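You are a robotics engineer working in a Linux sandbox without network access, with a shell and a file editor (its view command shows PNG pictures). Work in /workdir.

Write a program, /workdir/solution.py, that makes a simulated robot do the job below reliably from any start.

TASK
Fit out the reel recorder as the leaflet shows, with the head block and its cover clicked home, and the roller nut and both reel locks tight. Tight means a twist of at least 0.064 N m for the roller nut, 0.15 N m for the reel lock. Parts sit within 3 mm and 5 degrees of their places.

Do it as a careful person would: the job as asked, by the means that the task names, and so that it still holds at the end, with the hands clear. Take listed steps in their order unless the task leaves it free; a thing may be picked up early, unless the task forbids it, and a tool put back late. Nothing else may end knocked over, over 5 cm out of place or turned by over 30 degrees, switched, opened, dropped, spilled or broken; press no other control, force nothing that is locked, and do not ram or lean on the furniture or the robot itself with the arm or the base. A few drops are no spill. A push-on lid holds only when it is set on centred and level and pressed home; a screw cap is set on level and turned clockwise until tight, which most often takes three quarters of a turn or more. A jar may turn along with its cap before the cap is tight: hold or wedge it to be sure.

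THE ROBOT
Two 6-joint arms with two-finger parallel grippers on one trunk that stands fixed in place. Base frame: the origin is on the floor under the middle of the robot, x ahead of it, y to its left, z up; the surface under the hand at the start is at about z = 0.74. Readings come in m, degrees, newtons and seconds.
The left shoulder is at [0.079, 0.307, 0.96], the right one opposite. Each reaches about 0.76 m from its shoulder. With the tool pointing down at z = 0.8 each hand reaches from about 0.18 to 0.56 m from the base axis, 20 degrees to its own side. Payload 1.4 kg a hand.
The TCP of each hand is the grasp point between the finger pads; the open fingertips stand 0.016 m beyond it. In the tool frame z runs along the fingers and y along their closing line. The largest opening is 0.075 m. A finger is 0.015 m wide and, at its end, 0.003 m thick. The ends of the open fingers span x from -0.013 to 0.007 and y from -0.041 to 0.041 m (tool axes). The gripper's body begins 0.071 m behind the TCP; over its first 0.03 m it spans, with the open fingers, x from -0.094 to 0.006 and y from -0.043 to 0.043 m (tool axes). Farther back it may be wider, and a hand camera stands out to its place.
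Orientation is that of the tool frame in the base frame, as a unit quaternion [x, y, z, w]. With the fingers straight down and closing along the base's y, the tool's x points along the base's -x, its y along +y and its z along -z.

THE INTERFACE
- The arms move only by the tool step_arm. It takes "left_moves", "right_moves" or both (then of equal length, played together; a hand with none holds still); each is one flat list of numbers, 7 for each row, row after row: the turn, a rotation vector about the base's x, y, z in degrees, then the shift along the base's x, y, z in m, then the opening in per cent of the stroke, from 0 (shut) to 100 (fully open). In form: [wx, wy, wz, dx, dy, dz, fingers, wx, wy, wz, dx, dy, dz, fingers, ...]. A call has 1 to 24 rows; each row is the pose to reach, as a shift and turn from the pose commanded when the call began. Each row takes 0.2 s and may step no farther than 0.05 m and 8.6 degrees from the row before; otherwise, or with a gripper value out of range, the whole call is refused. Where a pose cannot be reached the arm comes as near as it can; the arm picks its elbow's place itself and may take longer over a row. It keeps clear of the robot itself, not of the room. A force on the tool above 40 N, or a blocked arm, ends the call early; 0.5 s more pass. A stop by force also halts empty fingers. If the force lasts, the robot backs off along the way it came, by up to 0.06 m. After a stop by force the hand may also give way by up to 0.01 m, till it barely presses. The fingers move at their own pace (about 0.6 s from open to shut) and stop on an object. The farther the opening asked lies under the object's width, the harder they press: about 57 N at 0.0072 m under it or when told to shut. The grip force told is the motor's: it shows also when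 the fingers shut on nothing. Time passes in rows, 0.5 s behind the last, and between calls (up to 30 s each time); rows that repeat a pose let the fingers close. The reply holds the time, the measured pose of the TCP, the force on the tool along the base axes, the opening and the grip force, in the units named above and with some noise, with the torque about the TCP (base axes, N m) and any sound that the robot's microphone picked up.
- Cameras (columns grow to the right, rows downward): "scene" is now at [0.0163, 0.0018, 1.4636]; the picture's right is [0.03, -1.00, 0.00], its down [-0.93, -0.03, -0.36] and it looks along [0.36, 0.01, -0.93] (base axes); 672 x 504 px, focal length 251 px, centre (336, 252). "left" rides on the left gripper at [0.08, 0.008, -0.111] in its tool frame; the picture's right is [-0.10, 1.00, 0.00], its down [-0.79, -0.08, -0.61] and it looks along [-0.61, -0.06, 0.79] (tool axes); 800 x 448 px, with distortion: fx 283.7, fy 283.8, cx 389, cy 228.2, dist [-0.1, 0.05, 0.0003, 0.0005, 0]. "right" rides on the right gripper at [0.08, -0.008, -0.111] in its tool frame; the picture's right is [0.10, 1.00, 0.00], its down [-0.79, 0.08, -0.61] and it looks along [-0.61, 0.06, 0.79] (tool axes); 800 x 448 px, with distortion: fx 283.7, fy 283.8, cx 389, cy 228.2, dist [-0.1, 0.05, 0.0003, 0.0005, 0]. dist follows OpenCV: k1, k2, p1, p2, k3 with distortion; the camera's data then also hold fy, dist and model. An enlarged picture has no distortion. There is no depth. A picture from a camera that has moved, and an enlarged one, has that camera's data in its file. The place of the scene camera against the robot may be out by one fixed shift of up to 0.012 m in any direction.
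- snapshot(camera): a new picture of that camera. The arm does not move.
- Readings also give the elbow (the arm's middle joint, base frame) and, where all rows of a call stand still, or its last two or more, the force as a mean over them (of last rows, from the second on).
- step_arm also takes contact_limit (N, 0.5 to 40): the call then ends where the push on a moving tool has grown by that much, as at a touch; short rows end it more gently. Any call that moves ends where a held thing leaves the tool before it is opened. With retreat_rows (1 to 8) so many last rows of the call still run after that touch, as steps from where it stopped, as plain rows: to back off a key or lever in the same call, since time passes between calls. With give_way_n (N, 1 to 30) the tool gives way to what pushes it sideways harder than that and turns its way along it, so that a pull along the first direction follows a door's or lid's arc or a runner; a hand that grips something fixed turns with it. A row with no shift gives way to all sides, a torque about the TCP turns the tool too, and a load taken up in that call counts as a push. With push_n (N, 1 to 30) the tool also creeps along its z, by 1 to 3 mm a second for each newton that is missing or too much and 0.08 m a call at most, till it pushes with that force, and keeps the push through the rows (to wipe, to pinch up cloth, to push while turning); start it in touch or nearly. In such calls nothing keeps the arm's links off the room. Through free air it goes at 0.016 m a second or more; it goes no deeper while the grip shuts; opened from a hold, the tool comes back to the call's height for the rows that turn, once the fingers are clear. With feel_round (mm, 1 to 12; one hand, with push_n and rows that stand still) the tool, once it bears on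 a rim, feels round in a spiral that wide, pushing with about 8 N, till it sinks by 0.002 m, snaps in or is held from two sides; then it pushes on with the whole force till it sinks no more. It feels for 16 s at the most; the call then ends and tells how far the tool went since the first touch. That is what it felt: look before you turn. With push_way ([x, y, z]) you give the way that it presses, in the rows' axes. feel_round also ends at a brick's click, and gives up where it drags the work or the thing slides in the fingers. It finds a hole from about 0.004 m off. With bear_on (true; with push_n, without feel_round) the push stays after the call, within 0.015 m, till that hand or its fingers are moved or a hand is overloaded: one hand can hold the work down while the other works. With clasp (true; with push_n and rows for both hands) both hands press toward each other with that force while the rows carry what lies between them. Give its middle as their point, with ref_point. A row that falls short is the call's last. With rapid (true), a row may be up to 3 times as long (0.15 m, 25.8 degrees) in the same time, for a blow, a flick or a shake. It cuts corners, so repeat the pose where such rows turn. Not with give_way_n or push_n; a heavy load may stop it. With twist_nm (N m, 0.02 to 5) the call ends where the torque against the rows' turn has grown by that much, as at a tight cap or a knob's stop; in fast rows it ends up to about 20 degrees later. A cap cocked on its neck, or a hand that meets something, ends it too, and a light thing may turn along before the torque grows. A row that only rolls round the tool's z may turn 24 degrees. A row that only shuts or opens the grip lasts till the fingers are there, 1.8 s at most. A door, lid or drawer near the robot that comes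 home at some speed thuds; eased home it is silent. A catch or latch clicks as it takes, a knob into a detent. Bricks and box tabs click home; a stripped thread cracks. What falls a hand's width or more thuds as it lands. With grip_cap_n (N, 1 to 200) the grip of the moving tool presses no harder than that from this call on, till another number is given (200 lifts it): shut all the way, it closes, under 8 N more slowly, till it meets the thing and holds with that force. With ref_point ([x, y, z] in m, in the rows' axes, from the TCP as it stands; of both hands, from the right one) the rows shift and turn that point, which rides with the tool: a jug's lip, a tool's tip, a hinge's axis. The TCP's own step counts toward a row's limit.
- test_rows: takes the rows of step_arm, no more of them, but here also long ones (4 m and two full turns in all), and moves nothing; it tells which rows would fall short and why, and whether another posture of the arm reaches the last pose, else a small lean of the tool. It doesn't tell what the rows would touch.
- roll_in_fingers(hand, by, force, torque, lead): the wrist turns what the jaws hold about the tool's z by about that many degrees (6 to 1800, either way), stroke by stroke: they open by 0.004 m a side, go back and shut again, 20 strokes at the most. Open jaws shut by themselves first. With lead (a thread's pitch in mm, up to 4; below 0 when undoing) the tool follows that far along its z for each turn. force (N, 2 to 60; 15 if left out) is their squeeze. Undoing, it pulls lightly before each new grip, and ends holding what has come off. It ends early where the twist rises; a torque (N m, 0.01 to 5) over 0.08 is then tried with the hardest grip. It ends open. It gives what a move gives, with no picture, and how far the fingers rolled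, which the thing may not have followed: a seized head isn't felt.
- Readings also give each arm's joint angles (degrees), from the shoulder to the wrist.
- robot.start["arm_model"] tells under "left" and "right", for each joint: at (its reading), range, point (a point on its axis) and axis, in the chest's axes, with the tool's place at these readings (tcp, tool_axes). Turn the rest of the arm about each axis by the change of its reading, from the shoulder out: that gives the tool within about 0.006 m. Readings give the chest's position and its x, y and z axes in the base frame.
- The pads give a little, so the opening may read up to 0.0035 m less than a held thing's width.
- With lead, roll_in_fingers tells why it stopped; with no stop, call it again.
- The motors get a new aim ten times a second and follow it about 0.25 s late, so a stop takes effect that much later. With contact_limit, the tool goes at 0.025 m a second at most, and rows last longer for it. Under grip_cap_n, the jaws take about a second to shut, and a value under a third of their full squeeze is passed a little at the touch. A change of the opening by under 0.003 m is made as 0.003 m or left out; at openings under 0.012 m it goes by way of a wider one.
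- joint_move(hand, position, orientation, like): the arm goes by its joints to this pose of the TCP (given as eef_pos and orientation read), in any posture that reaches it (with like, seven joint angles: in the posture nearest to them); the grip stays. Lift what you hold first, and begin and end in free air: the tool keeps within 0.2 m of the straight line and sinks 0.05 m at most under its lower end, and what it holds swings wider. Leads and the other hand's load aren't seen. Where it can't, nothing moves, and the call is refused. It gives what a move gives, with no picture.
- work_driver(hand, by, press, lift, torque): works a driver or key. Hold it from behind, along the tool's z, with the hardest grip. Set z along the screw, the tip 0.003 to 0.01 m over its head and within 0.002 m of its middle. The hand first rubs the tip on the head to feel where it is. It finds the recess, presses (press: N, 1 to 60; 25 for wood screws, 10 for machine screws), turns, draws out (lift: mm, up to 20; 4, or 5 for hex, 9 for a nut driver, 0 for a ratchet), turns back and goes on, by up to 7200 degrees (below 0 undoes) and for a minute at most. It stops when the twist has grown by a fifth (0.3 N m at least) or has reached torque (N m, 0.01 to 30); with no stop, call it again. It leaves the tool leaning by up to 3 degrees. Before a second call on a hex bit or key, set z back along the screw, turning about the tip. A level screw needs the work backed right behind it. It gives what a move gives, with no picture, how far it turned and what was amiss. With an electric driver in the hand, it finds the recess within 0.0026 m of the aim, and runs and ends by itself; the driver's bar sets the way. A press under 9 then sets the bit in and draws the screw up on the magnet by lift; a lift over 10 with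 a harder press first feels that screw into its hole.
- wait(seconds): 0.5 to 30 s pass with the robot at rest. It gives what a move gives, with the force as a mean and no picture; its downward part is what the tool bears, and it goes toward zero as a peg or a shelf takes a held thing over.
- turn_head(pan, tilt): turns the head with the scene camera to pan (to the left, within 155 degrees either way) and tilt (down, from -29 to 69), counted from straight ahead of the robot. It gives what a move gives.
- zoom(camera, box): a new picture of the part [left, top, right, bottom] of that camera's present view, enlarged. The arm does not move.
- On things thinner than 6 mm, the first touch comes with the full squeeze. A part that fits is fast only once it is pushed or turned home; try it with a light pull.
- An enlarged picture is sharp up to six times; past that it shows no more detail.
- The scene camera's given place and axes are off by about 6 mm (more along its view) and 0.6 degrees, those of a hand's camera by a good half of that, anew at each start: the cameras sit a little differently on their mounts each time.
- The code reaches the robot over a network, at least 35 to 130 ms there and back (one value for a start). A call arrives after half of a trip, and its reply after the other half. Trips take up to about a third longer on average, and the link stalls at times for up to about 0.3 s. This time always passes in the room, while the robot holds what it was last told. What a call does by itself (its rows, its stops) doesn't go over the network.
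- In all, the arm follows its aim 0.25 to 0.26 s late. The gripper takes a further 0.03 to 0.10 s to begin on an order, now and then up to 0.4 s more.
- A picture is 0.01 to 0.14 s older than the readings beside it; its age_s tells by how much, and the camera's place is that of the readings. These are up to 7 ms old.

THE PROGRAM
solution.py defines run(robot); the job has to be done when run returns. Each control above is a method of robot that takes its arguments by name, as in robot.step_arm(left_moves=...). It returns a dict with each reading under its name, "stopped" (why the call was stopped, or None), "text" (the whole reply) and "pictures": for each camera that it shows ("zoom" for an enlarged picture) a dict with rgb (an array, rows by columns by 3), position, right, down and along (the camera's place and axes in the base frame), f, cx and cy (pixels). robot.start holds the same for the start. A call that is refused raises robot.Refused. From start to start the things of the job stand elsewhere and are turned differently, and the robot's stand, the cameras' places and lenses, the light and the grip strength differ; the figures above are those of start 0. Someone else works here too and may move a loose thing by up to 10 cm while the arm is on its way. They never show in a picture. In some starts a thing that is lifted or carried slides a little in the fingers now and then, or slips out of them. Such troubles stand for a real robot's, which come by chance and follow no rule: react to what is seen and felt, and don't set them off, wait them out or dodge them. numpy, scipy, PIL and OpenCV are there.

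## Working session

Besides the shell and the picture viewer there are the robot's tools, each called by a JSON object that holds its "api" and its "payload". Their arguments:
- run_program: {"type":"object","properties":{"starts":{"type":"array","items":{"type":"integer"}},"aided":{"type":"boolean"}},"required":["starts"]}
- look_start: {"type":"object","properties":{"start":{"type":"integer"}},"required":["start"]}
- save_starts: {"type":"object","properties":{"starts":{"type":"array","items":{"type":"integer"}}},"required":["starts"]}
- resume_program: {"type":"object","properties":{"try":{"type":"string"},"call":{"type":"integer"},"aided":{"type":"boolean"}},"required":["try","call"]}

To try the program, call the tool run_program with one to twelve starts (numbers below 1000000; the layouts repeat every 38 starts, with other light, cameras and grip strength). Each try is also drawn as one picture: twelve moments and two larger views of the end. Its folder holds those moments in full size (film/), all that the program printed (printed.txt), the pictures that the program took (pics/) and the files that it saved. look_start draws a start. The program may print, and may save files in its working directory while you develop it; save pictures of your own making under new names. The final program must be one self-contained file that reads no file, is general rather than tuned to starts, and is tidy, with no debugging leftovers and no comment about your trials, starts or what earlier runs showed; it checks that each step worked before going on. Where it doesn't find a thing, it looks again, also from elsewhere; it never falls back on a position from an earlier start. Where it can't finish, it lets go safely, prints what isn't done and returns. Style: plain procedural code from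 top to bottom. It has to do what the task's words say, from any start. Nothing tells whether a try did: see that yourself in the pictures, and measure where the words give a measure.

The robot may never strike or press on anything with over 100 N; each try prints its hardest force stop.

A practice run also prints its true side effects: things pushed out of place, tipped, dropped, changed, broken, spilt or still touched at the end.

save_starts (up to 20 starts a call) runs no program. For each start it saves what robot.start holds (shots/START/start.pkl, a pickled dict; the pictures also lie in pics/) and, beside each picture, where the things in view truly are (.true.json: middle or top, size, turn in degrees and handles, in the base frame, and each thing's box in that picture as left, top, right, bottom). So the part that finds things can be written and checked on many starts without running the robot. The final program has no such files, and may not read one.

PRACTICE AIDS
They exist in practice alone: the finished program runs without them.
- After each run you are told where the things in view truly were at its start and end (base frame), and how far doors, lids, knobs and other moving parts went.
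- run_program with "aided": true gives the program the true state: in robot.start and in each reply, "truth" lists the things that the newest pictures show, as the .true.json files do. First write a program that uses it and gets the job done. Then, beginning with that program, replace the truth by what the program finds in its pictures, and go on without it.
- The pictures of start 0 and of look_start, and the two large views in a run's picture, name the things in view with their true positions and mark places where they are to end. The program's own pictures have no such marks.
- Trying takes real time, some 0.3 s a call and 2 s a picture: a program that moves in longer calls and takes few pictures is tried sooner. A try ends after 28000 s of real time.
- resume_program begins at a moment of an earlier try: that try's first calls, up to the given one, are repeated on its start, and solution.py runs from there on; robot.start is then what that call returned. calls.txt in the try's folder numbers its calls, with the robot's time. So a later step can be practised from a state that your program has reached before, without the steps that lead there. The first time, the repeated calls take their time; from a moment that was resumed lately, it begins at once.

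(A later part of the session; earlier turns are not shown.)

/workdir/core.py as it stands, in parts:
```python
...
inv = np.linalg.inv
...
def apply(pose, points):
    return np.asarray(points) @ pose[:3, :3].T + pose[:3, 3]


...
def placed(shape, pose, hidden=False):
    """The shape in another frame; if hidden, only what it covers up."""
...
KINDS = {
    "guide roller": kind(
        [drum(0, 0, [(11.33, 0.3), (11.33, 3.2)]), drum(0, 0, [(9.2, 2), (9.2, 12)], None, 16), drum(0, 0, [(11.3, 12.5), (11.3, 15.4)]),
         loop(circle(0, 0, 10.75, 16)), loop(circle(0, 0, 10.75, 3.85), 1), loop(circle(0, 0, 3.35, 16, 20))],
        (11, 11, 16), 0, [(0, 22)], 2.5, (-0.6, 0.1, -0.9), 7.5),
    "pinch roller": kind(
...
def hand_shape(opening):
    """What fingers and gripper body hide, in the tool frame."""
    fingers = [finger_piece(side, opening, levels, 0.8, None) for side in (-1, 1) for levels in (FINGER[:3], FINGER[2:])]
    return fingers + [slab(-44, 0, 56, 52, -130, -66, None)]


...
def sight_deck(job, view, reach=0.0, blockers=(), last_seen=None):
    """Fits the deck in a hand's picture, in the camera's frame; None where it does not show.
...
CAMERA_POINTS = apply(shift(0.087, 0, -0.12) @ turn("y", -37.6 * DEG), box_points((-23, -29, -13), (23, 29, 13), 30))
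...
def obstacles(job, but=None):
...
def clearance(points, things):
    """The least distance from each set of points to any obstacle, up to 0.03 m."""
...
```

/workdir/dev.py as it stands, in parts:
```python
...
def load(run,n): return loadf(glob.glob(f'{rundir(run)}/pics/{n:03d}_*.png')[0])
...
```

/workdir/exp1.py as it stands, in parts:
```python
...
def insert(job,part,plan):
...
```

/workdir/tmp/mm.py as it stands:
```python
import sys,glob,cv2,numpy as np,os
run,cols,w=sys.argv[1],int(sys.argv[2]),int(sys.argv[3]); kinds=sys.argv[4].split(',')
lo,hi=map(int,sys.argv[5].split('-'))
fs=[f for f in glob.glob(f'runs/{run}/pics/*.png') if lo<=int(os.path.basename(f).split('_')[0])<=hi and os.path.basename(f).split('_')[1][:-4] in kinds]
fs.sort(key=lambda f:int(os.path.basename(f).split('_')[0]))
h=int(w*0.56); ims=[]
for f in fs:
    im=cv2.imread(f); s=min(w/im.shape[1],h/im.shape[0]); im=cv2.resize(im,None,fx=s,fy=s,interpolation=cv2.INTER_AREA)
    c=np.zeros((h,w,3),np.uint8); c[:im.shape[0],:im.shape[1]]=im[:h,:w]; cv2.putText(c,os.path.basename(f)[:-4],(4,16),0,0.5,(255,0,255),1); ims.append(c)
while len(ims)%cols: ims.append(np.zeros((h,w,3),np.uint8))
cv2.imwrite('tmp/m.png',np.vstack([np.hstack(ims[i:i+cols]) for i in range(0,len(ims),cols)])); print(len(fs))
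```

```bash
cd /workdir && cat src/d_arm.py src/e_motion.py | head -420
```

```text
# ---------------------------------------------------------------- the arms' geometry
# Six angles describe an arm: swing, shoulder, elbow, wrist pitch, wrist side tilt and roll.

def axis_turns(axis, angles):
    first, second = (axis + 1) % 3, (axis + 2) % 3
    poses = np.zeros(np.shape(angles) + (4, 4))
    poses[..., axis, axis] = poses[..., 3, 3] = 1
    poses[..., first, first] = poses[..., second, second] = np.cos(angles)
    poses[..., second, first], poses[..., first, second] = np.sin(angles), -np.sin(angles)
    return poses


def joint_frames(arm, angles):
    """The frames of the six joints and of the tool, for one set of angles or many."""
    out, upper, fore, wrist = arm.lengths
    links = (arm.base, (out, 0, 0), (0, 0, upper), (0, 0, fore), (0, 0, wrist), (0, 0, 0))
    pose, frames = np.eye(4), []
    for index, (link, axis) in enumerate(zip(links, JOINT_AXES)):
        pose = pose @ shift(*link) @ axis_turns(axis, np.asarray(angles)[..., index])
        frames.append(pose)
    return frames + [pose @ shift(*arm.tip)]


def forward(arm, angles):
    return joint_frames(arm, angles)[-1]


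def inverse(arm, poses, least_bend=0.0):
    """The angles for one tool pose or many; the elbow bends the least where a pose is too far."""
    out, upper, fore, wrist = arm.lengths
    centre = poses[..., :3, 3] - poses[..., :3, :3] @ arm.tip - arm.base
    swing = np.arctan2(centre[..., 1], centre[..., 0])
    local = axis_turns(2, -swing) @ poses
    pitch = np.arctan2(local[..., 0, 2], local[..., 2, 2]) % (2 * math.pi)
    far = np.hypot(centre[..., 0], centre[..., 1]) - out - wrist * np.sin(pitch)
    high = centre[..., 2] - wrist * np.cos(pitch)
    elbow = np.arccos(np.clip((far ** 2 + high ** 2 - upper ** 2 - fore ** 2) / (2 * upper * fore), -1, math.cos(least_bend)))
    shoulder = np.arctan2(far, high) - np.arctan2(fore * np.sin(elbow), upper + fore * np.cos(elbow))
    side = -np.arcsin(np.clip(local[..., 1, 2], -1, 1))
    roll = np.arctan2(local[..., 1, 0], local[..., 1, 1])
    return np.stack([swing, shoulder, elbow, pitch - shoulder - elbow, side, roll], -1)


def read_pose(reply, hand):
    return frame(Rotation.from_quat(reply[f"{hand}_orientation"]).as_matrix(), reply[f"{hand}_eef_pos"])


def make_arm(start, hand):
    model = start["arm_model"][hand]
    points, axes, ranges, readings = (np.delete(model[key], 2, 0) for key in ("point", "axis", "range", "at"))
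    wrist = points[4] + axes[4] * ((points[5] - points[4]) @ axes[4])
    arm = SimpleNamespace(
        hand=hand, base=np.array(start["chest position"]) + [*points[0, :2], points[1, 2]],
        lengths=[norm((points[1] - points[0])[:2]), norm(points[2] - points[1]), norm(points[3] - points[2]), norm(wrist - points[3])],
        tip=np.array(model["tool_axes"]) @ (model["tcp"] - wrist))
    arm.angles = inverse(arm, read_pose(start, hand))
    own_axes = [pose[:3, axis] for pose, axis in zip(joint_frames(arm, arm.angles), JOINT_AXES)]
    arm.scale = np.sign((own_axes * axes).sum(1)) * DEG
    arm.zero = arm.angles - arm.scale * readings
    arm.limits = np.sort(arm.zero + arm.scale * ranges.T, axis=0)
    arm.stuck, arm.adrift, arm.hold = np.zeros(6), False, None
    arm.aim, arm.fingers, arm.opening, arm.held = arm.angles.copy(), 100.0, start[f"{hand}_opening"], None
    arm.offsets, arm.sag = np.zeros(6), np.zeros(3)
    arm.given_mount = inv(read_pose(start, hand)) @ prepare(start["pictures"][hand]).pose
    arm.mount, arm.mount_share = arm.given_mount, 0.0
    return arm


def tool_pose(arm, angles=None):
    """Where the tool truly is, by the present calibration."""
    return shift(*arm.sag) @ forward(arm, (arm.angles if angles is None else angles) + arm.offsets)


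def angles_for(arm, poses):
    return inverse(arm, shift(*-arm.sag) @ poses) - arm.offsets


def within_reach(arm, poses, least_bend):
    """Angles for poses that may be too far, and are then fallen short of."""
    angles = inverse(arm, shift(*-arm.sag) @ poses, least_bend + max(0.0, arm.offsets[2])) - arm.offsets
    return np.clip(angles, arm.limits[0] + 2 * DEG, arm.limits[1] - 2 * DEG)


def jacobian(arm, angles, point):
    """How a point that rides with the tool shifts, and how the tool turns, with each joint."""
    frames = joint_frames(arm, angles + arm.offsets)
    axes = np.array([pose[:3, axis] for pose, axis in zip(frames, JOINT_AXES)])
    levers = point - arm.sag - np.array([pose[:3, 3] for pose in frames[:6]])
    return np.vstack([np.cross(axes, levers).T, axes.T])


def update_angles(arm, angles, pose, doubt):
    """Takes on angles, known so well, after matching them to a pose as the motors read it."""
    sharpness = 1 / np.array([0.05 * MM] * 3 + [0.08 * DEG] * 3)
    slopes = jacobian(arm, angles, tool_pose(arm, angles)[:3, 3]) * sharpness[:, None]
    miss = gap(forward(arm, angles), pose) * sharpness
    arm.angles = angles + np.linalg.solve(slopes.T @ slopes + np.eye(6) / doubt ** 2, slopes.T @ miss)


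def held_pose(arm):
    return tool_pose(arm) @ arm.holding


def has_part(arm):
    """Whether something keeps the shut fingers apart."""
    return arm.fingers == 0 and arm.opening > 0.008


# ---------------------------------------------------------------- moving
# Each joint trails its aim by its friction, so every aim is set that much ahead.

def lead_for(angles, sense):
    friction = np.array([0.3, 0.85 + 0.75 * abs(math.sin(angles[1])), 0.75, 0.6, 0.6, 0.55])
    return (sense * friction - [0, 0.15, 0.15, 0, 0, 0]) * DEG


def listen(job, reply):
    """Keeps track of the catch last heard: it snaps as it takes, and pops if it is pulled out."""
    sounds = re.findall("snap|click|pop", " ".join(re.findall("heard:.*", reply["text"])))
    if sounds:
        job.clicked = sounds[-1] != "pop"
    return reply


def take_readings(job, reply):
    job.reply = listen(job, reply)
    for arm in job.arms:
        angles = arm.zero + arm.scale * np.delete(reply[f"{arm.hand}_joint angles"], 2)
        update_angles(arm, angles, read_pose(reply, arm.hand), 0.06 * DEG)
        arm.opening = reply[f"{arm.hand}_opening"]
    return reply


def rest(job, seconds=0.5):
    return take_readings(job, job.robot.wait(seconds=seconds))


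def row_lengths(arm, path, stride, sweep):
    poses = forward(arm, path)
    steps = np.array([gap(before, after) for before, after in zip(poses, poses[1:])])
    return np.maximum(norm(steps[:, :3], axis=1) / stride, norm(steps[:, 3:], axis=1) / sweep)


def send(job, arm, aims, **options):
    """Plays joint aims as rows, and tells whether they ran to their end."""
    aims = np.vstack([arm.aim, np.clip(aims, arm.limits[0] + 0.5 * DEG, arm.limits[1] - 0.5 * DEG)])
    while (lengths := row_lengths(arm, aims, 0.047, 8.2 * DEG)).max() > 1:
        long = np.flatnonzero(lengths > 1)
        aims = np.insert(aims, long + 1, (aims[long] + aims[long + 1]) / 2, 0)
    for batch in np.array_split(aims[1:], math.ceil((len(aims) - 1) / 24)):
        origin = forward(arm, arm.aim)
        steps = [gap(origin, pose) for pose in forward(arm, batch)]
        rows = [float(value) for step in steps for value in (*step[3:] / DEG, *step[:3], arm.fingers)]
        reply = take_readings(job, job.robot.step_arm(**{f"{arm.hand}_moves": rows}, **options))
        arm.aim = batch[-1]
        trace(job, arm, "send", len(batch), options)  # DEV
        if reply["stopped"] or "out of reach" in reply["text"]:
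            for each in job.arms:
                each.aim, each.adrift = each.angles.copy(), True
            return False
    return True


def take_bearings(job, arm):
    """After a call has ended early the commanded pose is unknown: sets it anew, in free air."""
    if not arm.adrift:
        return
    pose = forward(arm, arm.angles)
    try:
        reply = job.robot.joint_move(hand=arm.hand, position=pose[:3, 3].tolist(), like=list(job.reply[f"{arm.hand}_joint angles"]),
                                     orientation=Rotation.from_matrix(pose[:3, :3]).as_quat().tolist())
    except job.robot.Refused:
        return
    arm.aim, arm.adrift = arm.angles.copy(), False
    take_readings(job, reply)
    trace(job, arm, "bearings")  # DEV


def bearing(arm, angles, force):
    """How far the joints' springs must be wound for the finger tips to exert a force."""
    return jacobian(arm, angles, apply(tool_pose(arm, angles), [0, 0, 0.012]))[:3].T @ force / JOINT_STIFFNESS


def follow(job, arm, path, stride=0.035, hold=1, down=0.0, **options):
    """Leads the arm through a list of joint angles and eases it in at the end, bearing down so hard."""
    path = np.vstack([arm.angles, path])
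    path = np.vstack([path[:1]] + [np.linspace(before, after, 5)[1:] for before, after in zip(path, path[1:])])
    marks = np.r_[0, np.cumsum(row_lengths(arm, path, stride, min(7 * DEG, stride * 4)) + 1e-9)]
    count = math.ceil(marks[-1])
    stops = marks[-1] / count * np.r_[0.4, np.arange(1, count), count - 0.3, count]
    goals = np.array([np.interp(stops, marks, column) for column in path.T]).T
    anchor, sense, aims = path[0], np.zeros(6), []
    for goal in goals:
        moving = np.abs(goal - anchor) > 0.02 * DEG
        sense, anchor = np.where(moving, np.sign(goal - anchor), sense), np.where(moving, goal, anchor)
        aims.append(goal + lead_for(goal, sense) + arm.stuck * (arm.stuck * sense > 0) + bearing(arm, goal, [0, 0, -down]))
    done = send(job, arm, aims + aims[-1:] * hold, **options)
    stayed = np.abs(arm.angles - path[0]) < 0.06 * DEG
    arm.stuck = stayed * sense * np.minimum(np.maximum(arm.stuck * sense, 0) + 0.15 * DEG, 0.6 * DEG)
    return done


def straight(job, arm, goal, stride=0.02, **options):
    """Moves the tool along a straight line."""
    here = tool_pose(arm)
    step = gap(here, goal)
    count = math.ceil(norm(step[:3]) / 0.01 + norm(step[3:]) / 0.1) + 1
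    poses = np.array([moved(here, step * part) for part in np.linspace(0, 1, count + 1)[1:]])
    return follow(job, arm, within_reach(arm, poses, LEAST_BEND / 2), stride, **options)


def nudge(job, arm, miss, weights, point):
    """Takes out a miss (shift of a point, turn) with the joints that can do it most exactly."""
    slopes, miss = weights @ jacobian(arm, arm.angles, point), weights @ miss
    best = None
    for joints in itertools.product((False, True), repeat=6):
        used = slopes * joints
        change = np.linalg.solve(used.T @ used + np.eye(6) / (8 * DEG) ** 2, used.T @ miss)
        cost = ((used @ change - miss) ** 2).sum() + ((used * JOINT_SCATTER) ** 2).sum()
        if any(joints) and (best is None or cost < best[0]):
            best = cost, change
    follow(job, arm, [arm.angles + best[1]], 0.01, hold=2)


def settle(job, arm, goal, riding, allowed, slant=(0, 0), tries=8):
    """Brings a frame that rides with the tool to a goal.

    Allowed are the misses across, in height, in tilt and in heading; with a slant, a miss
    across counts from the line that rises at that slant from the goal.
    """
    weights = np.diag(1 / np.array(allowed)[[0, 0, 1, 2, 2, 3]])
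    weights[:2, 2] = -np.array(slant) / allowed[0]
    for attempt in range(tries + 1):
        here = tool_pose(arm) @ riding
        miss = gap(here, goal)
        sizes = weights @ miss
        note("  settle", attempt, sizes * np.array(allowed)[[0, 0, 1, 2, 2, 3]] * [1e3, 1e3, 1e3, 57, 57, 57])  # DEV
        if max(norm(sizes[:2]), abs(sizes[2]), norm(sizes[3:5]), abs(sizes[5])) < 1 + attempt / 16:
            return attempt
        if attempt < tries:
            nudge(job, arm, miss, weights, here[:3, 3])
    return tries + 1


def press(job, arm, angles, force):
    """Bears down with about this force where the arm has these angles; the joints' springs give the force."""
    wound = bearing(arm, angles, [0, 0, -force])
    aim = angles + wound + lead_for(angles, np.clip(wound * JOINT_STIFFNESS / 0.3, -1, 1)) * (force > 0)
    return send(job, arm, list(np.linspace(arm.aim, aim, 4)[1:]) + [aim] * 2)


def grip(job, arm, opening, **options):
    """Sets the fingers and waits for them, while the arm pushes no way."""
    arm.fingers = float(np.clip(100 * opening / STROKE, 0, 100))
    send(job, arm, [arm.angles] * (3 if opening else 6), **options)
```

```bash
cd /workdir && cat devlib.txt | head -70; cat > tmp/cam68.py <<'E'
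import sys; sys.path.insert(0,'/workdir')
from dev import *
import core
core.note=lambda *a:None
d=pickle.load(open('runs/033_start68/job_833.pkl','rb'))
job=d if hasattr(d,'parts') else SimpleNamespace(**d)
for p in job.parts:
    p.kind=KINDS[p.name]
arm=job.arms[0]
print('mount',arm.mount[:3,3]*1000)
for n in (720,875,878,889):
    v=load('33_68',n)
    v.hand=placed(hand_shape(0.0423 if n<880 else 0.0623),inv(arm.mount))
    print(n,'cam read in recorder frame',(inv(job.recorder)@v.pose)[:3,3]*1000)
    fit=sight_deck(job,v,0.03)
    if fit:
        cam=inv(fit.pose); tool=cam@inv(arm.mount)
        pts=apply(tool,CAMERA_POINTS)*1000
        print('   share',round(fit.share,2),'cam',cam[:3,3]*1000,'tcp',tool[:3,3]*1000,'cam box low',pts[pts[:,2].argsort()[:3]], 'clear',clearance(apply(job.recorder@tool,CAMERA_POINTS)[None],obstacles(job))*1000)
E
python3 tmp/cam68.py
```

```text
import time, pickle, os
np.set_printoptions(precision=2,suppress=True,linewidth=200)
_LOG=[None]
def tw(M):
    t=to_twist(M); return np.r_[t[:3]*1000,t[3:]/DEG]
def note(*a):
    if os.environ.get('NOTE_STDOUT'): print(*a); return
    if _LOG[0] is None: _LOG[0]=open('log.txt','w',buffering=1)
    print(*a,file=_LOG[0])
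def trace(job,arm,tag,n=0,options=None):
    r=job.reply; h=arm.hand; p=tool_pose(arm)
    extra=''
    extra=' '.join(l for l in r['text'].split('\n') if not l.startswith(('left_','right_','chest','head pan','clock','left joints','right joints','stops so')))[:420]
    note(f"[{getattr(job.robot,'n',0)} t{r['clock']:.0f} {h[0]} {tag}{n}] p {p[:3,3]*1000} lag {(arm.aim-arm.angles)/DEG} F {r[h+'_ft_force']} op {arm.opening*1000:.1f}",options or '',extra)
class Counter:
    def __init__(s,robot): s.r=robot; s.n=0; s.pics=0; s.start=robot.start; s.Refused=robot.Refused; s.truth=robot.start.get('truth')
    def __getattr__(s,name):
        f=getattr(s.r,name)
        def g(**k):
            s.n+=1; r=f(**k)
            if r.get('pictures'): s.pics+=1; note(f'  pic {s.pics} (call {s.n})',name,k)
            if r.get('truth'): s.truth=r['truth']
            return r
        return g
NAMES={'rubber pinch roller':'pinch roller','red tape reel':'red reel','empty blue reel':'blue reel'}
def true_things(truth):
    out=[]
    for t in truth:
        n=NAMES.get(t['name'],t['name'])
        if n in KINDS:
            P=upright(*t['centre'][:2],t['foot_top_z'][0],t['yaw']*DEG)
            if n=='head block': P=P@shift(0,0.001,0)
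            out.append((n,P))
    return out
def aided_job(robot,start,truth):
    job=SimpleNamespace(robot=robot,reply=start,arms=[make_arm(start,h) for h in HANDS],table=0.74,sightings=[],calibration=np.zeros(21),parts=[],clicked=False,poor_views=[],false_leads=[],scene_fix=np.eye(4))
    rec=[t for t in truth if t['name']=='reel recorder'][0]
    job.surveyed=np.array([*rec['centre'][:2],rec['yaw']*DEG]); job.recorder=upright(*rec['centre'][:2],0.81,rec['yaw']*DEG)
    job.leaflet=upright(rec['centre'][0]+0.215,rec['centre'][1],0.74,-math.pi/2)
    T=true_things(truth)
    for name,seat,pin,lead,torque in STEPS:
        S=shift(*np.array(seat)*MM); c=[i for i,t in enumerate(T) if t[0]==name]
        P=T.pop(min(c,key=lambda i:norm((T[i][1]-job.recorder@S)[:2,3])))[1] if c else None
        job.parts.append(SimpleNamespace(name=name,kind=KINDS[name],seat=S,pin=pin*MM,lead=lead*MM,torque=torque,pose=P,seated=False,clicks=name.startswith('head'),home=False,turned=0.0,done=False))
    pts=[p.pose[:2,3] for p in job.parts if p.pose is not None]+list(apply(job.recorder,rectangle(0,0,153,112,0)*MM)[:,:2])
    job.ground=ConvexHull(pts).equations
    return job

def report(job,part):
    note('STEP',part.name,part.done,'call',job.robot.n,'t',job.reply['clock'],'cpu',round(time.process_time()))
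    try: pickle.dump({k:v for k,v in vars(job).items() if k not in('robot','reply')},open(f'job_{job.robot.n}.pkl','wb'))
    except Exception as e: note('pickle',e)
mount [  81.27    6.38 -108.15]
720 cam read in recorder frame [  35.44 -100.75  123.1 ]
875 cam read in recorder frame [ 35.42 -95.05 103.1 ]
878 cam read in recorder frame [ 35.22 -94.95  81.5 ]
889 cam read in recorder frame [ 34.68 -97.44 101.3 ]
   share 0.85 cam [ 36.02 -85.77  96.81] tcp [75.51 37.3  56.37] cam box low [[  12.74  -85.51   77.26]
 [  40.76  -92.97   77.34]
 [  68.78 -100.43   77.42]] clear [30.]
```

```bash
cd /workdir && sed -n '1310,1430p' runs/033_start68/log.txt | grep -v "settle\|deck\|pic" | cut -c1-150; python3 tmp/mm.py 033_start68 2 800 left 875-915
```

```text
[762 t1263 l send6] p [577.24 -10.35 861.41] lag [ 0.02  1.51 -0.1  -0.18  0.1  -0.02] F [-2.2, 1.8, 2.4] op 42.6  
[763 t1265 l send5] p [576.26  -9.88 860.28] lag [-0.02  3.5   0.53  2.24  0.39 -0.09] F [4.8, -2.7, 8.7] op 42.6  
  held 0.8 606 [ 0.66  1.91  0.91 -0.49  0.03  0.68]
CONTACT blue reel [ 1.12  0.52  0.    2.21 -0.52 -0.03]
[766 t1267 l send5] p [575.95  -9.28 858.75] lag [-0.05  5.54  2.92  3.41  1.21 -0.01] F [-2.4, 0.5, 13.6] op 42.6  
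[767 t1269 l send5] p [578.23  -9.82 861.66] lag [-0.05 -0.11  0.68 -0.03  0.1   0.09] F [5.7, -3.7, 2.5] op 42.6  
  held 0.8 606 [ 0.66  1.91  0.92 -0.52  0.03  0.69]
CONTACT blue reel [ 0.88  0.1  -0.02  2.12 -0.48 -0.08]
SPOT [-0.75  0.25] [-0.13 -0.11]
[770 t1271 l send4] p [578.83 -10.01 861.74] lag [-0.02  0.94 -0.91  0.96 -0.01 -0.  ] F [-7.2, 4.5, -1.3] op 42.6  
[771 t1272 l send5] p [578.04 -12.01 862.79] lag [ 0.02 -1.82 -0.51  0.27  0.41 -0.53] F [1.1, -0.8, -2.3] op 42.6  
[772 t1274 l send5] p [578.44 -11.19 862.88] lag [-0.06 -1.88 -0.34  0.11 -0.78 -0.03] F [3.9, -2.9, -2.0] op 42.6  
[773 t1275 l send5] p [578.64 -11.   863.09] lag [-0.05 -1.96 -0.14  0.   -0.1  -0.01] F [4.5, -3.5, -1.6] op 42.6  
[775 t1277 l send5] p [578.74 -11.   865.46] lag [ 0.   -1.59 -0.86  0.41 -0.75 -0.51] F [11.9, -7.0, -0.1] op 42.6  
[776 t1279 l send5] p [578.74 -12.11 866.67] lag [ 0.13 -0.25  0.27 -1.02  0.    0.39] F [2.9, -1.5, -0.2] op 42.6  
[777 t1280 l send5] p [579.02 -12.4  866.77] lag [ 0.01 -0.39  0.35 -0.28 -1.06 -0.6 ] F [-2.5, 1.1, -0.3] op 42.6  
[779 t1282 l send5] p [579.21 -12.72 866.66] lag [ 0.02 -0.54  0.61 -0.45 -0.73  0.  ] F [-8.8, 5.6, -2.5] op 42.6  
[780 t1284 l send5] p [579.33 -12.59 866.78] lag [-0.02 -0.12 -0.19  0.03 -0.97 -0.01] F [-7.7, 5.6, -3.3] op 42.6  
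[781 t1286 l send5] p [579.13 -12.2  867.08] lag [-0.01  0.26 -0.91  0.44 -0.02  0.65] F [-0.5, 1.0, -0.8] op 42.6  
[783 t1288 l send5] p [579.52 -12.6  867.06] lag [ 0.01 -0.47  0.48 -0.32 -0.69 -0.33] F [-5.9, 4.7, -1.7] op 42.6  
[784 t1289 l send5] p [579.12 -12.32 867.09] lag [ 0.04  0.12 -0.67  0.28 -0.04  0.32] F [-1.4, 1.8, -0.4] op 42.6  
[785 t1291 l send5] p [579.31 -12.61 867.17] lag [ 0.01 -0.3   0.15 -0.15 -0.78 -0.67] F [-4.3, 3.6, -0.8] op 42.6  
[787 t1293 l send5] p [579.71 -12.69 867.16] lag [-0.06 -0.37  0.28 -0.22 -0.12 -0.44] F [-7.7, 5.2, -1.6] op 42.6  
[788 t1294 l send5] p [579.21 -12.62 867.19] lag [ 0.04  0.21 -0.87  0.39  0.05  0.54] F [-1.5, 0.2, -0.9] op 42.6  
[789 t1296 l send5] p [579.12 -12.62 867.28] lag [ 0.01 -0.09 -0.25  0.05  0.    0.58] F [0.8, 0.2, -0.3] op 42.3  
  lined up 4 roll -17
[791 t1298 l send6] p [577.82 -12.43 862.59] lag [ 0.07  1.76 -0.35  0.03  0.07  0.05] F [-1.8, -0.6, 2.9] op 42.3  
[792 t1300 l send5] p [577.34 -11.12 860.52] lag [-0.1   3.05  1.3   1.76  0.38 -0.11] F [-1.7, 0.7, 7.3] op 42.3  
  held 0.79 605 [ 0.67  1.9   0.93 -0.6   0.02  0.89]
CONTACT blue reel [-0.87  0.31 -0.04  2.29 -0.04 -0.08]
[795 t1302 l send5] p [576.74 -11.03 858.58] lag [ 0.03  5.34  3.28  3.21  1.19 -0.04] F [-11.1, 6.7, 11.7] op 42.3  
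[796 t1304 l send5] p [578.41 -12.52 861.57] lag [ 0.03 -0.07  0.62  0.    0.03  0.13] F [-0.3, 0.5, 0.8] op 42.3  
  held 0.8 605 [ 0.67  1.9   0.93 -0.63  0.02  0.9 ]
CONTACT blue reel [-1.03 -0.09 -0.04  2.2  -0.   -0.18]
SPOT [-0.5  -1.75] [-0.27 -0.29]
[799 t1306 l send4] p [579.4  -12.48 861.66] lag [-0.06  0.82 -0.68  0.86 -0.03 -0.01] F [-10.9, 6.2, -1.3] op 42.3  
[800 t1307 l send5] p [579.8  -11.98 863.1 ] lag [-0.04 -1.66 -0.74  0.37 -0.79  0.01] F [-2.7, 1.8, -4.0] op 42.3  
[801 t1309 l send5] p [579.4  -11.99 863.26] lag [ 0.01 -2.16  0.37 -0.46 -0.07  0.58] F [-4.8, 3.6, -3.7] op 42.3  
[802 t1310 l send5] p [579.41 -12.09 865.31] lag [-0.   -1.43 -0.75  0.31 -0.74 -0.41] F [5.1, -2.7, -1.9] op 42.3  
[804 t1312 l send5] p [580.11 -11.29 864.99] lag [ 0.   -0.3   0.05 -0.9  -0.83  0.18] F [-0.2, -1.2, 1.1] op 42.3  
[805 t1314 l send5] p [580.2  -11.68 865.1 ] lag [ 0.01 -0.29  0.15 -0.17 -0.8  -0.54] F [-2.0, 1.7, -1.6] op 42.3  
[806 t1315 l send5] p [580.29 -11.28 865.  ] lag [-0.04 -0.06 -0.35  0.11 -0.83 -0.01] F [0.9, 0.0, -0.2] op 42.3  
[808 t1317 l send5] p [580.8  -11.28 865.36] lag [-0.    0.11 -0.67 -0.31 -0.09  0.38] F [4.6, -3.4, 0.5] op 42.3  
[809 t1319 l send5] p [580.61 -11.57 865.35] lag [ 0.04 -0.19 -0.07 -0.08 -0.7  -0.68] F [3.5, -2.0, -0.8] op 42.3  
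[810 t1320 l send5] p [580.99 -11.07 865.24] lag [-0.06 -0.19 -0.1  -0.01 -0.82 -0.02] F [3.0, -2.0, 0.1] op 42.3  
[812 t1322 l send5] p [580.71 -10.89 865.14] lag [-0.    0.   -0.47  0.15 -0.05  0.43] F [5.8, -4.2, 1.0] op 42.3  
[813 t1324 l send5] p [580.8  -11.77 865.11] lag [ 0.05 -0.52  0.58 -0.38 -0.77 -0.65] F [-1.2, 0.1, -0.3] op 42.3  
[814 t1326 l send5] p [581.47 -11.45 865.1 ] lag [-0.03 -0.64  0.84 -0.57 -0.95  0.02] F [-7.0, 4.8, -2.3] op 42.3  
[816 t1328 l send5] p [580.69 -11.8  865.4 ] lag [ 0.06  0.15 -0.67  0.21 -0.02 -0.02] F [-4.1, 2.8, -0.8] op 42.3  
[817 t1329 l send5] p [581.48 -11.85 865.39] lag [-0.01 -0.48  0.48 -1.09 -0.75 -0.01] F [-7.7, 4.2, -2.3] op 42.3  
[818 t1331 l send5] p [580.6  -11.77 865.53] lag [ 0.02  0.53 -1.46  0.7  -0.12  0.54] F [1.1, -1.6, 0.8] op 42.3  
10
```

View /workdir/tmp/m.png

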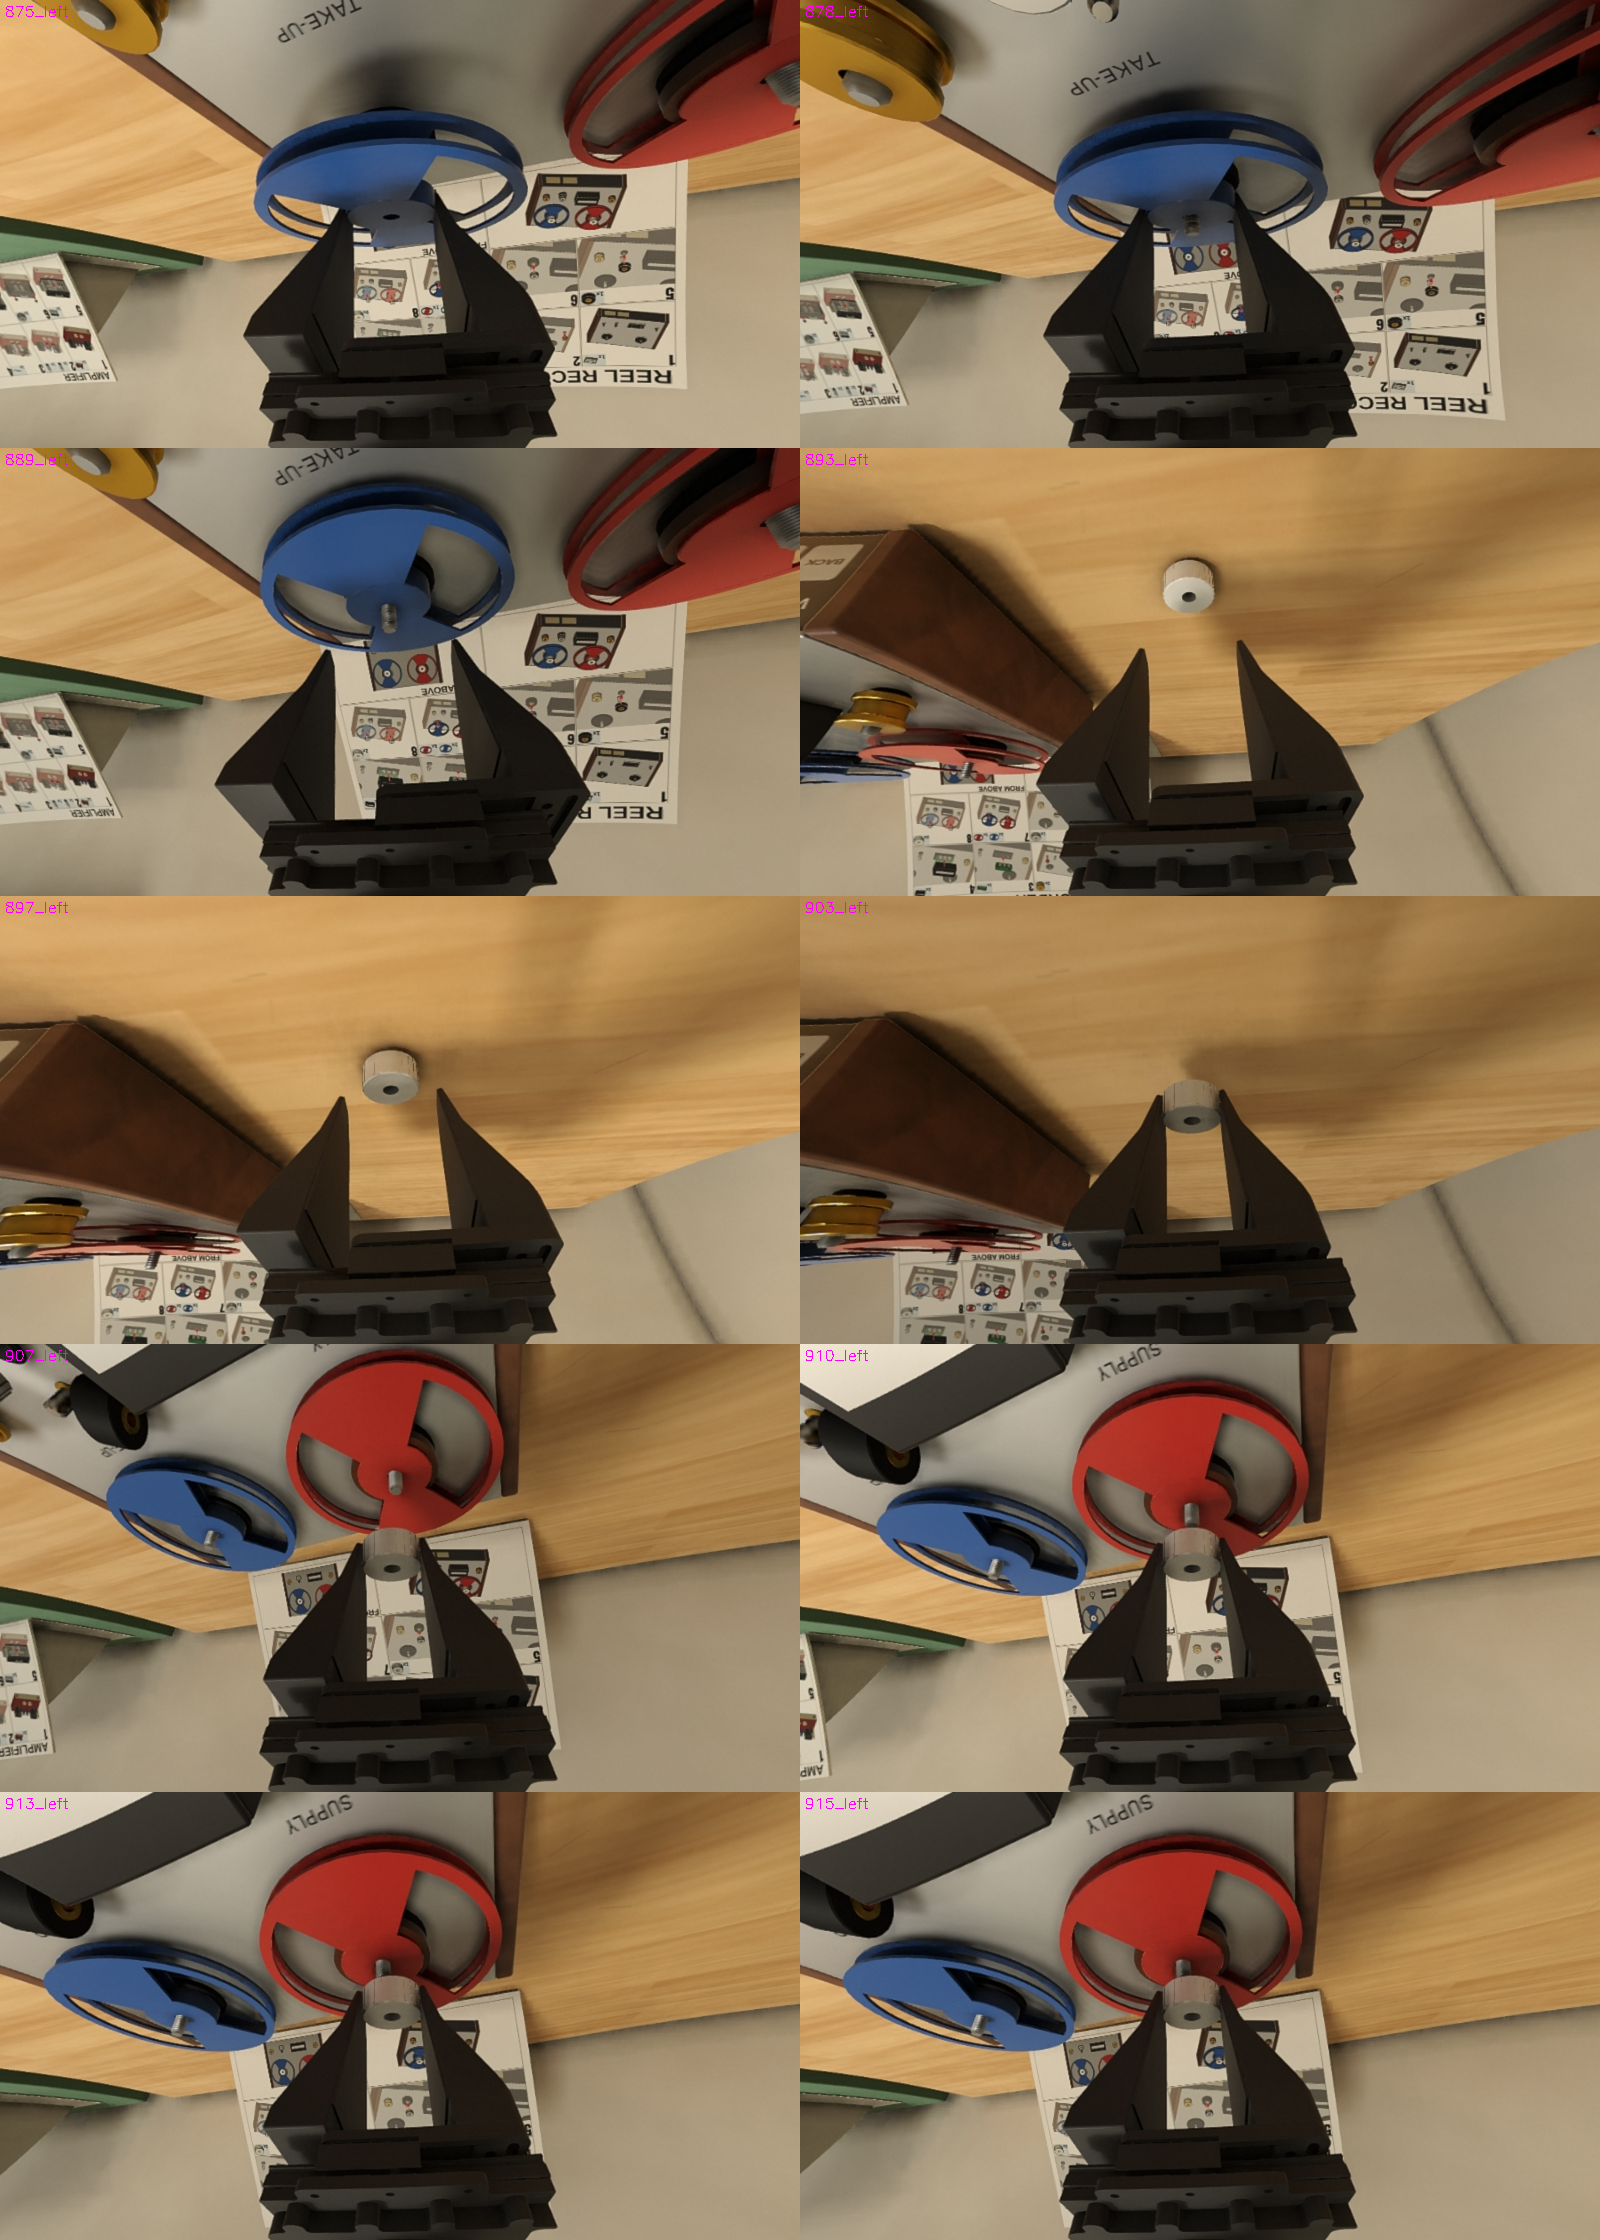

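```bash
cd /workdir && cat > solution.py <<'E'
def run(robot):
    r = robot.snapshot(camera="scene")
    for t in r.get("truth", []):
        if "roller" in t["name"]:
            print(t["name"], t["centre"], t.get("yaw"))
    robot.zoom(camera="scene", box=[250, 150, 400, 262])
E
```

```text
(no output)
```

{"api": "resume_program", "payload": {"try": "033_start68", "call": 830, "aided": true}}

```text
start 68: the program ran to its end; ended at 1346 s after 2 calls; force stops 0; side effects: none; picture: runs/034_start68/film.png
truly, at the start (base frame, m): reel recorder middle [0.525, 0.063, 0.79], turned -89.0 degrees; guide roller middle [0.376, 0.159, 0.748], turned 24.0 degrees; guide roller middle [0.736, -0.326, 0.748], turned -29.0 degrees; rubber pinch roller middle [0.703, 0.477, 0.746], turned -38.0 degrees; red tape reel middle [0.535, -0.173, 0.746], turned 180.0 degrees; empty blue reel middle [0.605, 0.322, 0.746], turned -93.0 degrees; head block middle [0.388, 0.315, 0.749], turned -42.0 degrees; head cover middle [0.482, -0.298, 0.756], turned 21.0 degrees; roller nut middle [0.523, -0.416, 0.747], turned -98.0 degrees; reel lock middle [0.466, 0.345, 0.749], turned -15.0 degrees; reel lock middle [0.374, -0.131, 0.749], turned -149.0 degrees
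truly, at the end (base frame, m): reel recorder middle [0.525, 0.063, 0.79], turned -89.0 degrees; guide roller middle [0.462, 0.179, 0.822], turned -46.0 degrees; guide roller middle [0.465, -0.054, 0.822], turned 65.0 degrees; rubber pinch roller middle [0.463, 0.008, 0.813], turned -54.0 degrees; red tape reel middle [0.567, 0.139, 0.822], turned -87.0 degrees; empty blue reel middle [0.568, -0.012, 0.822], turned -88.0 degrees; head block middle [0.458, 0.09, 0.826], turned -89.0 degrees; head cover middle [0.459, 0.09, 0.826], turned 91.0 degrees; roller nut middle [0.452, 0.002, 0.833], turned -82.0 degrees; reel lock middle [0.466, 0.345, 0.749], turned -15.0 degrees; reel lock middle [0.374, -0.131, 0.749], turned -149.0 degrees; recorder leaflet middle [0.854, 0.035, 0.873], turned -93.0 degrees
guide roller [0.462, 0.179, 0.822] -46.0
guide roller [0.465, -0.054, 0.822] 65.0
rubber pinch roller [0.464, 0.008, 0.812] -52.0
roller nut [0.452, 0.002, 0.833] -82.0
```

{"api": "resume_program", "payload": {"try": "033_start68", "call": 823, "aided": true}}

```text
start 68: the program ran to its end; ended at 1335 s after 2 calls; force stops 0; side effects: rec takeup is still touched; picture: runs/035_start68/film.png
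truly, at the start (base frame, m): reel recorder middle [0.525, 0.063, 0.79], turned -89.0 degrees; guide roller middle [0.376, 0.159, 0.748], turned 24.0 degrees; guide roller middle [0.736, -0.326, 0.748], turned -29.0 degrees; rubber pinch roller middle [0.703, 0.477, 0.746], turned -38.0 degrees; red tape reel middle [0.535, -0.173, 0.746], turned 180.0 degrees; empty blue reel middle [0.605, 0.322, 0.746], turned -93.0 degrees; head block middle [0.388, 0.315, 0.749], turned -42.0 degrees; head cover middle [0.482, -0.298, 0.756], turned 21.0 degrees; roller nut middle [0.523, -0.416, 0.747], turned -98.0 degrees; reel lock middle [0.466, 0.345, 0.749], turned -15.0 degrees; reel lock middle [0.374, -0.131, 0.749], turned -149.0 degrees
truly, at the end (base frame, m): reel recorder middle [0.525, 0.063, 0.79], turned -89.0 degrees; guide roller middle [0.462, 0.179, 0.822], turned -46.0 degrees; guide roller middle [0.465, -0.054, 0.822], turned 65.0 degrees; rubber pinch roller middle [0.452, 0.003, 0.82], turned -54.0 degrees; red tape reel middle [0.567, 0.139, 0.822], turned -87.0 degrees; empty blue reel middle [0.568, -0.012, 0.826], turned -89.0 degrees; head block middle [0.458, 0.09, 0.826], turned -89.0 degrees; head cover middle [0.459, 0.09, 0.826], turned 91.0 degrees; roller nut middle [0.452, 0.002, 0.833], turned -82.0 degrees; reel lock middle [0.466, 0.345, 0.749], turned -15.0 degrees; reel lock middle [0.374, -0.131, 0.749], turned -149.0 degrees; recorder leaflet middle [0.854, 0.035, 0.873], turned -93.0 degrees
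guide roller [0.462, 0.179, 0.822] -46.0
guide roller [0.465, -0.054, 0.822] 65.0
rubber pinch roller [0.452, 0.003, 0.82] -54.0
roller nut [0.452, 0.002, 0.833] -82.0
```

{"api": "resume_program", "payload": {"try": "033_start68", "call": 826, "aided": true}}

```text
start 68: the program ran to its end; ended at 1341 s after 2 calls; force stops 0; side effects: rec deck is still touched; rec takeup is still touched; picture: runs/036_start68/film.png
truly, at the start (base frame, m): reel recorder middle [0.525, 0.063, 0.79], turned -89.0 degrees; guide roller middle [0.376, 0.159, 0.748], turned 24.0 degrees; guide roller middle [0.736, -0.326, 0.748], turned -29.0 degrees; rubber pinch roller middle [0.703, 0.477, 0.746], turned -38.0 degrees; red tape reel middle [0.535, -0.173, 0.746], turned 180.0 degrees; empty blue reel middle [0.605, 0.322, 0.746], turned -93.0 degrees; head block middle [0.388, 0.315, 0.749], turned -42.0 degrees; head cover middle [0.482, -0.298, 0.756], turned 21.0 degrees; roller nut middle [0.523, -0.416, 0.747], turned -98.0 degrees; reel lock middle [0.466, 0.345, 0.749], turned -15.0 degrees; reel lock middle [0.374, -0.131, 0.749], turned -149.0 degrees
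truly, at the end (base frame, m): reel recorder middle [0.525, 0.063, 0.79], turned -89.0 degrees; guide roller middle [0.462, 0.179, 0.822], turned -46.0 degrees; guide roller middle [0.465, -0.054, 0.822], turned 65.0 degrees; rubber pinch roller middle [0.452, 0.003, 0.82], turned -54.0 degrees; red tape reel middle [0.567, 0.139, 0.822], turned -87.0 degrees; empty blue reel middle [0.568, -0.012, 0.822], turned -88.0 degrees; head cover middle [0.459, 0.09, 0.826], turned 91.0 degrees; roller nut middle [0.452, 0.002, 0.833], turned -82.0 degrees; reel lock middle [0.374, -0.131, 0.749], turned -149.0 degrees; recorder leaflet middle [0.854, 0.035, 0.873], turned -93.0 degrees
guide roller [0.462, 0.179, 0.822] -46.0
guide roller [0.465, -0.054, 0.822] 65.0
rubber pinch roller [0.452, 0.003, 0.82] -54.0
roller nut [0.452, 0.002, 0.833] -82.0
```

{"api": "resume_program", "payload": {"try": "033_start68", "call": 829, "aided": true}}

```text
start 68: the program ran to its end; ended at 1344 s after 2 calls; force stops 0; side effects: none; picture: runs/037_start68/film.png
truly, at the start (base frame, m): reel recorder middle [0.525, 0.063, 0.79], turned -89.0 degrees; guide roller middle [0.376, 0.159, 0.748], turned 24.0 degrees; guide roller middle [0.736, -0.326, 0.748], turned -29.0 degrees; rubber pinch roller middle [0.703, 0.477, 0.746], turned -38.0 degrees; red tape reel middle [0.535, -0.173, 0.746], turned 180.0 degrees; empty blue reel middle [0.605, 0.322, 0.746], turned -93.0 degrees; head block middle [0.388, 0.315, 0.749], turned -42.0 degrees; head cover middle [0.482, -0.298, 0.756], turned 21.0 degrees; roller nut middle [0.523, -0.416, 0.747], turned -98.0 degrees; reel lock middle [0.466, 0.345, 0.749], turned -15.0 degrees; reel lock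 middle [0.374, -0.131, 0.749], turned -149.0 degrees
truly, at the end (base frame, m): reel recorder middle [0.525, 0.063, 0.79], turned -89.0 degrees; guide roller middle [0.462, 0.179, 0.822], turned -46.0 degrees; guide roller middle [0.465, -0.054, 0.822], turned 65.0 degrees; rubber pinch roller middle [0.458, 0.004, 0.812], turned -57.0 degrees; red tape reel middle [0.567, 0.139, 0.822], turned -87.0 degrees; empty blue reel middle [0.568, -0.012, 0.822], turned -88.0 degrees; head cover middle [0.459, 0.09, 0.826], turned 91.0 degrees; roller nut middle [0.452, 0.002, 0.833], turned -82.0 degrees; reel lock middle [0.374, -0.131, 0.749], turned -149.0 degrees; recorder leaflet middle [0.854, 0.035, 0.873], turned -93.0 degrees
guide roller [0.462, 0.179, 0.822] -46.0
guide roller [0.465, -0.054, 0.822] 65.0
rubber pinch roller [0.458, 0.004, 0.812] -57.0
roller nut [0.452, 0.002, 0.833] -82.0
```

```bash
cd /workdir; ls runs/034_start68/pics runs/036_start68/pics runs/037_start68/pics; python3 - <<'E'
import cv2,numpy as np,glob
ims=[]
for r in ('035','036','037','034'):
    f=sorted(glob.glob(f'runs/{r}_start68/pics/*zoom.png'),key=lambda f:int(f.split('/')[-1].split('_')[0]))[-1]
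    im=cv2.imread(f); cv2.putText(im,f,(4,16),0,0.5,(255,0,255),1); ims.append(im)
cv2.imwrite('tmp/m.png',np.vstack([np.hstack(ims[:2]),np.hstack(ims[2:])]))
E
```

```text
runs/034_start68/pics:
889_scene.json
889_scene.png
890_zoom.json
890_zoom.png

runs/036_start68/pics:
885_scene.json
885_scene.png
886_zoom.json
886_zoom.png

runs/037_start68/pics:
889_scene.json
889_scene.png
890_zoom.json
890_zoom.png
```

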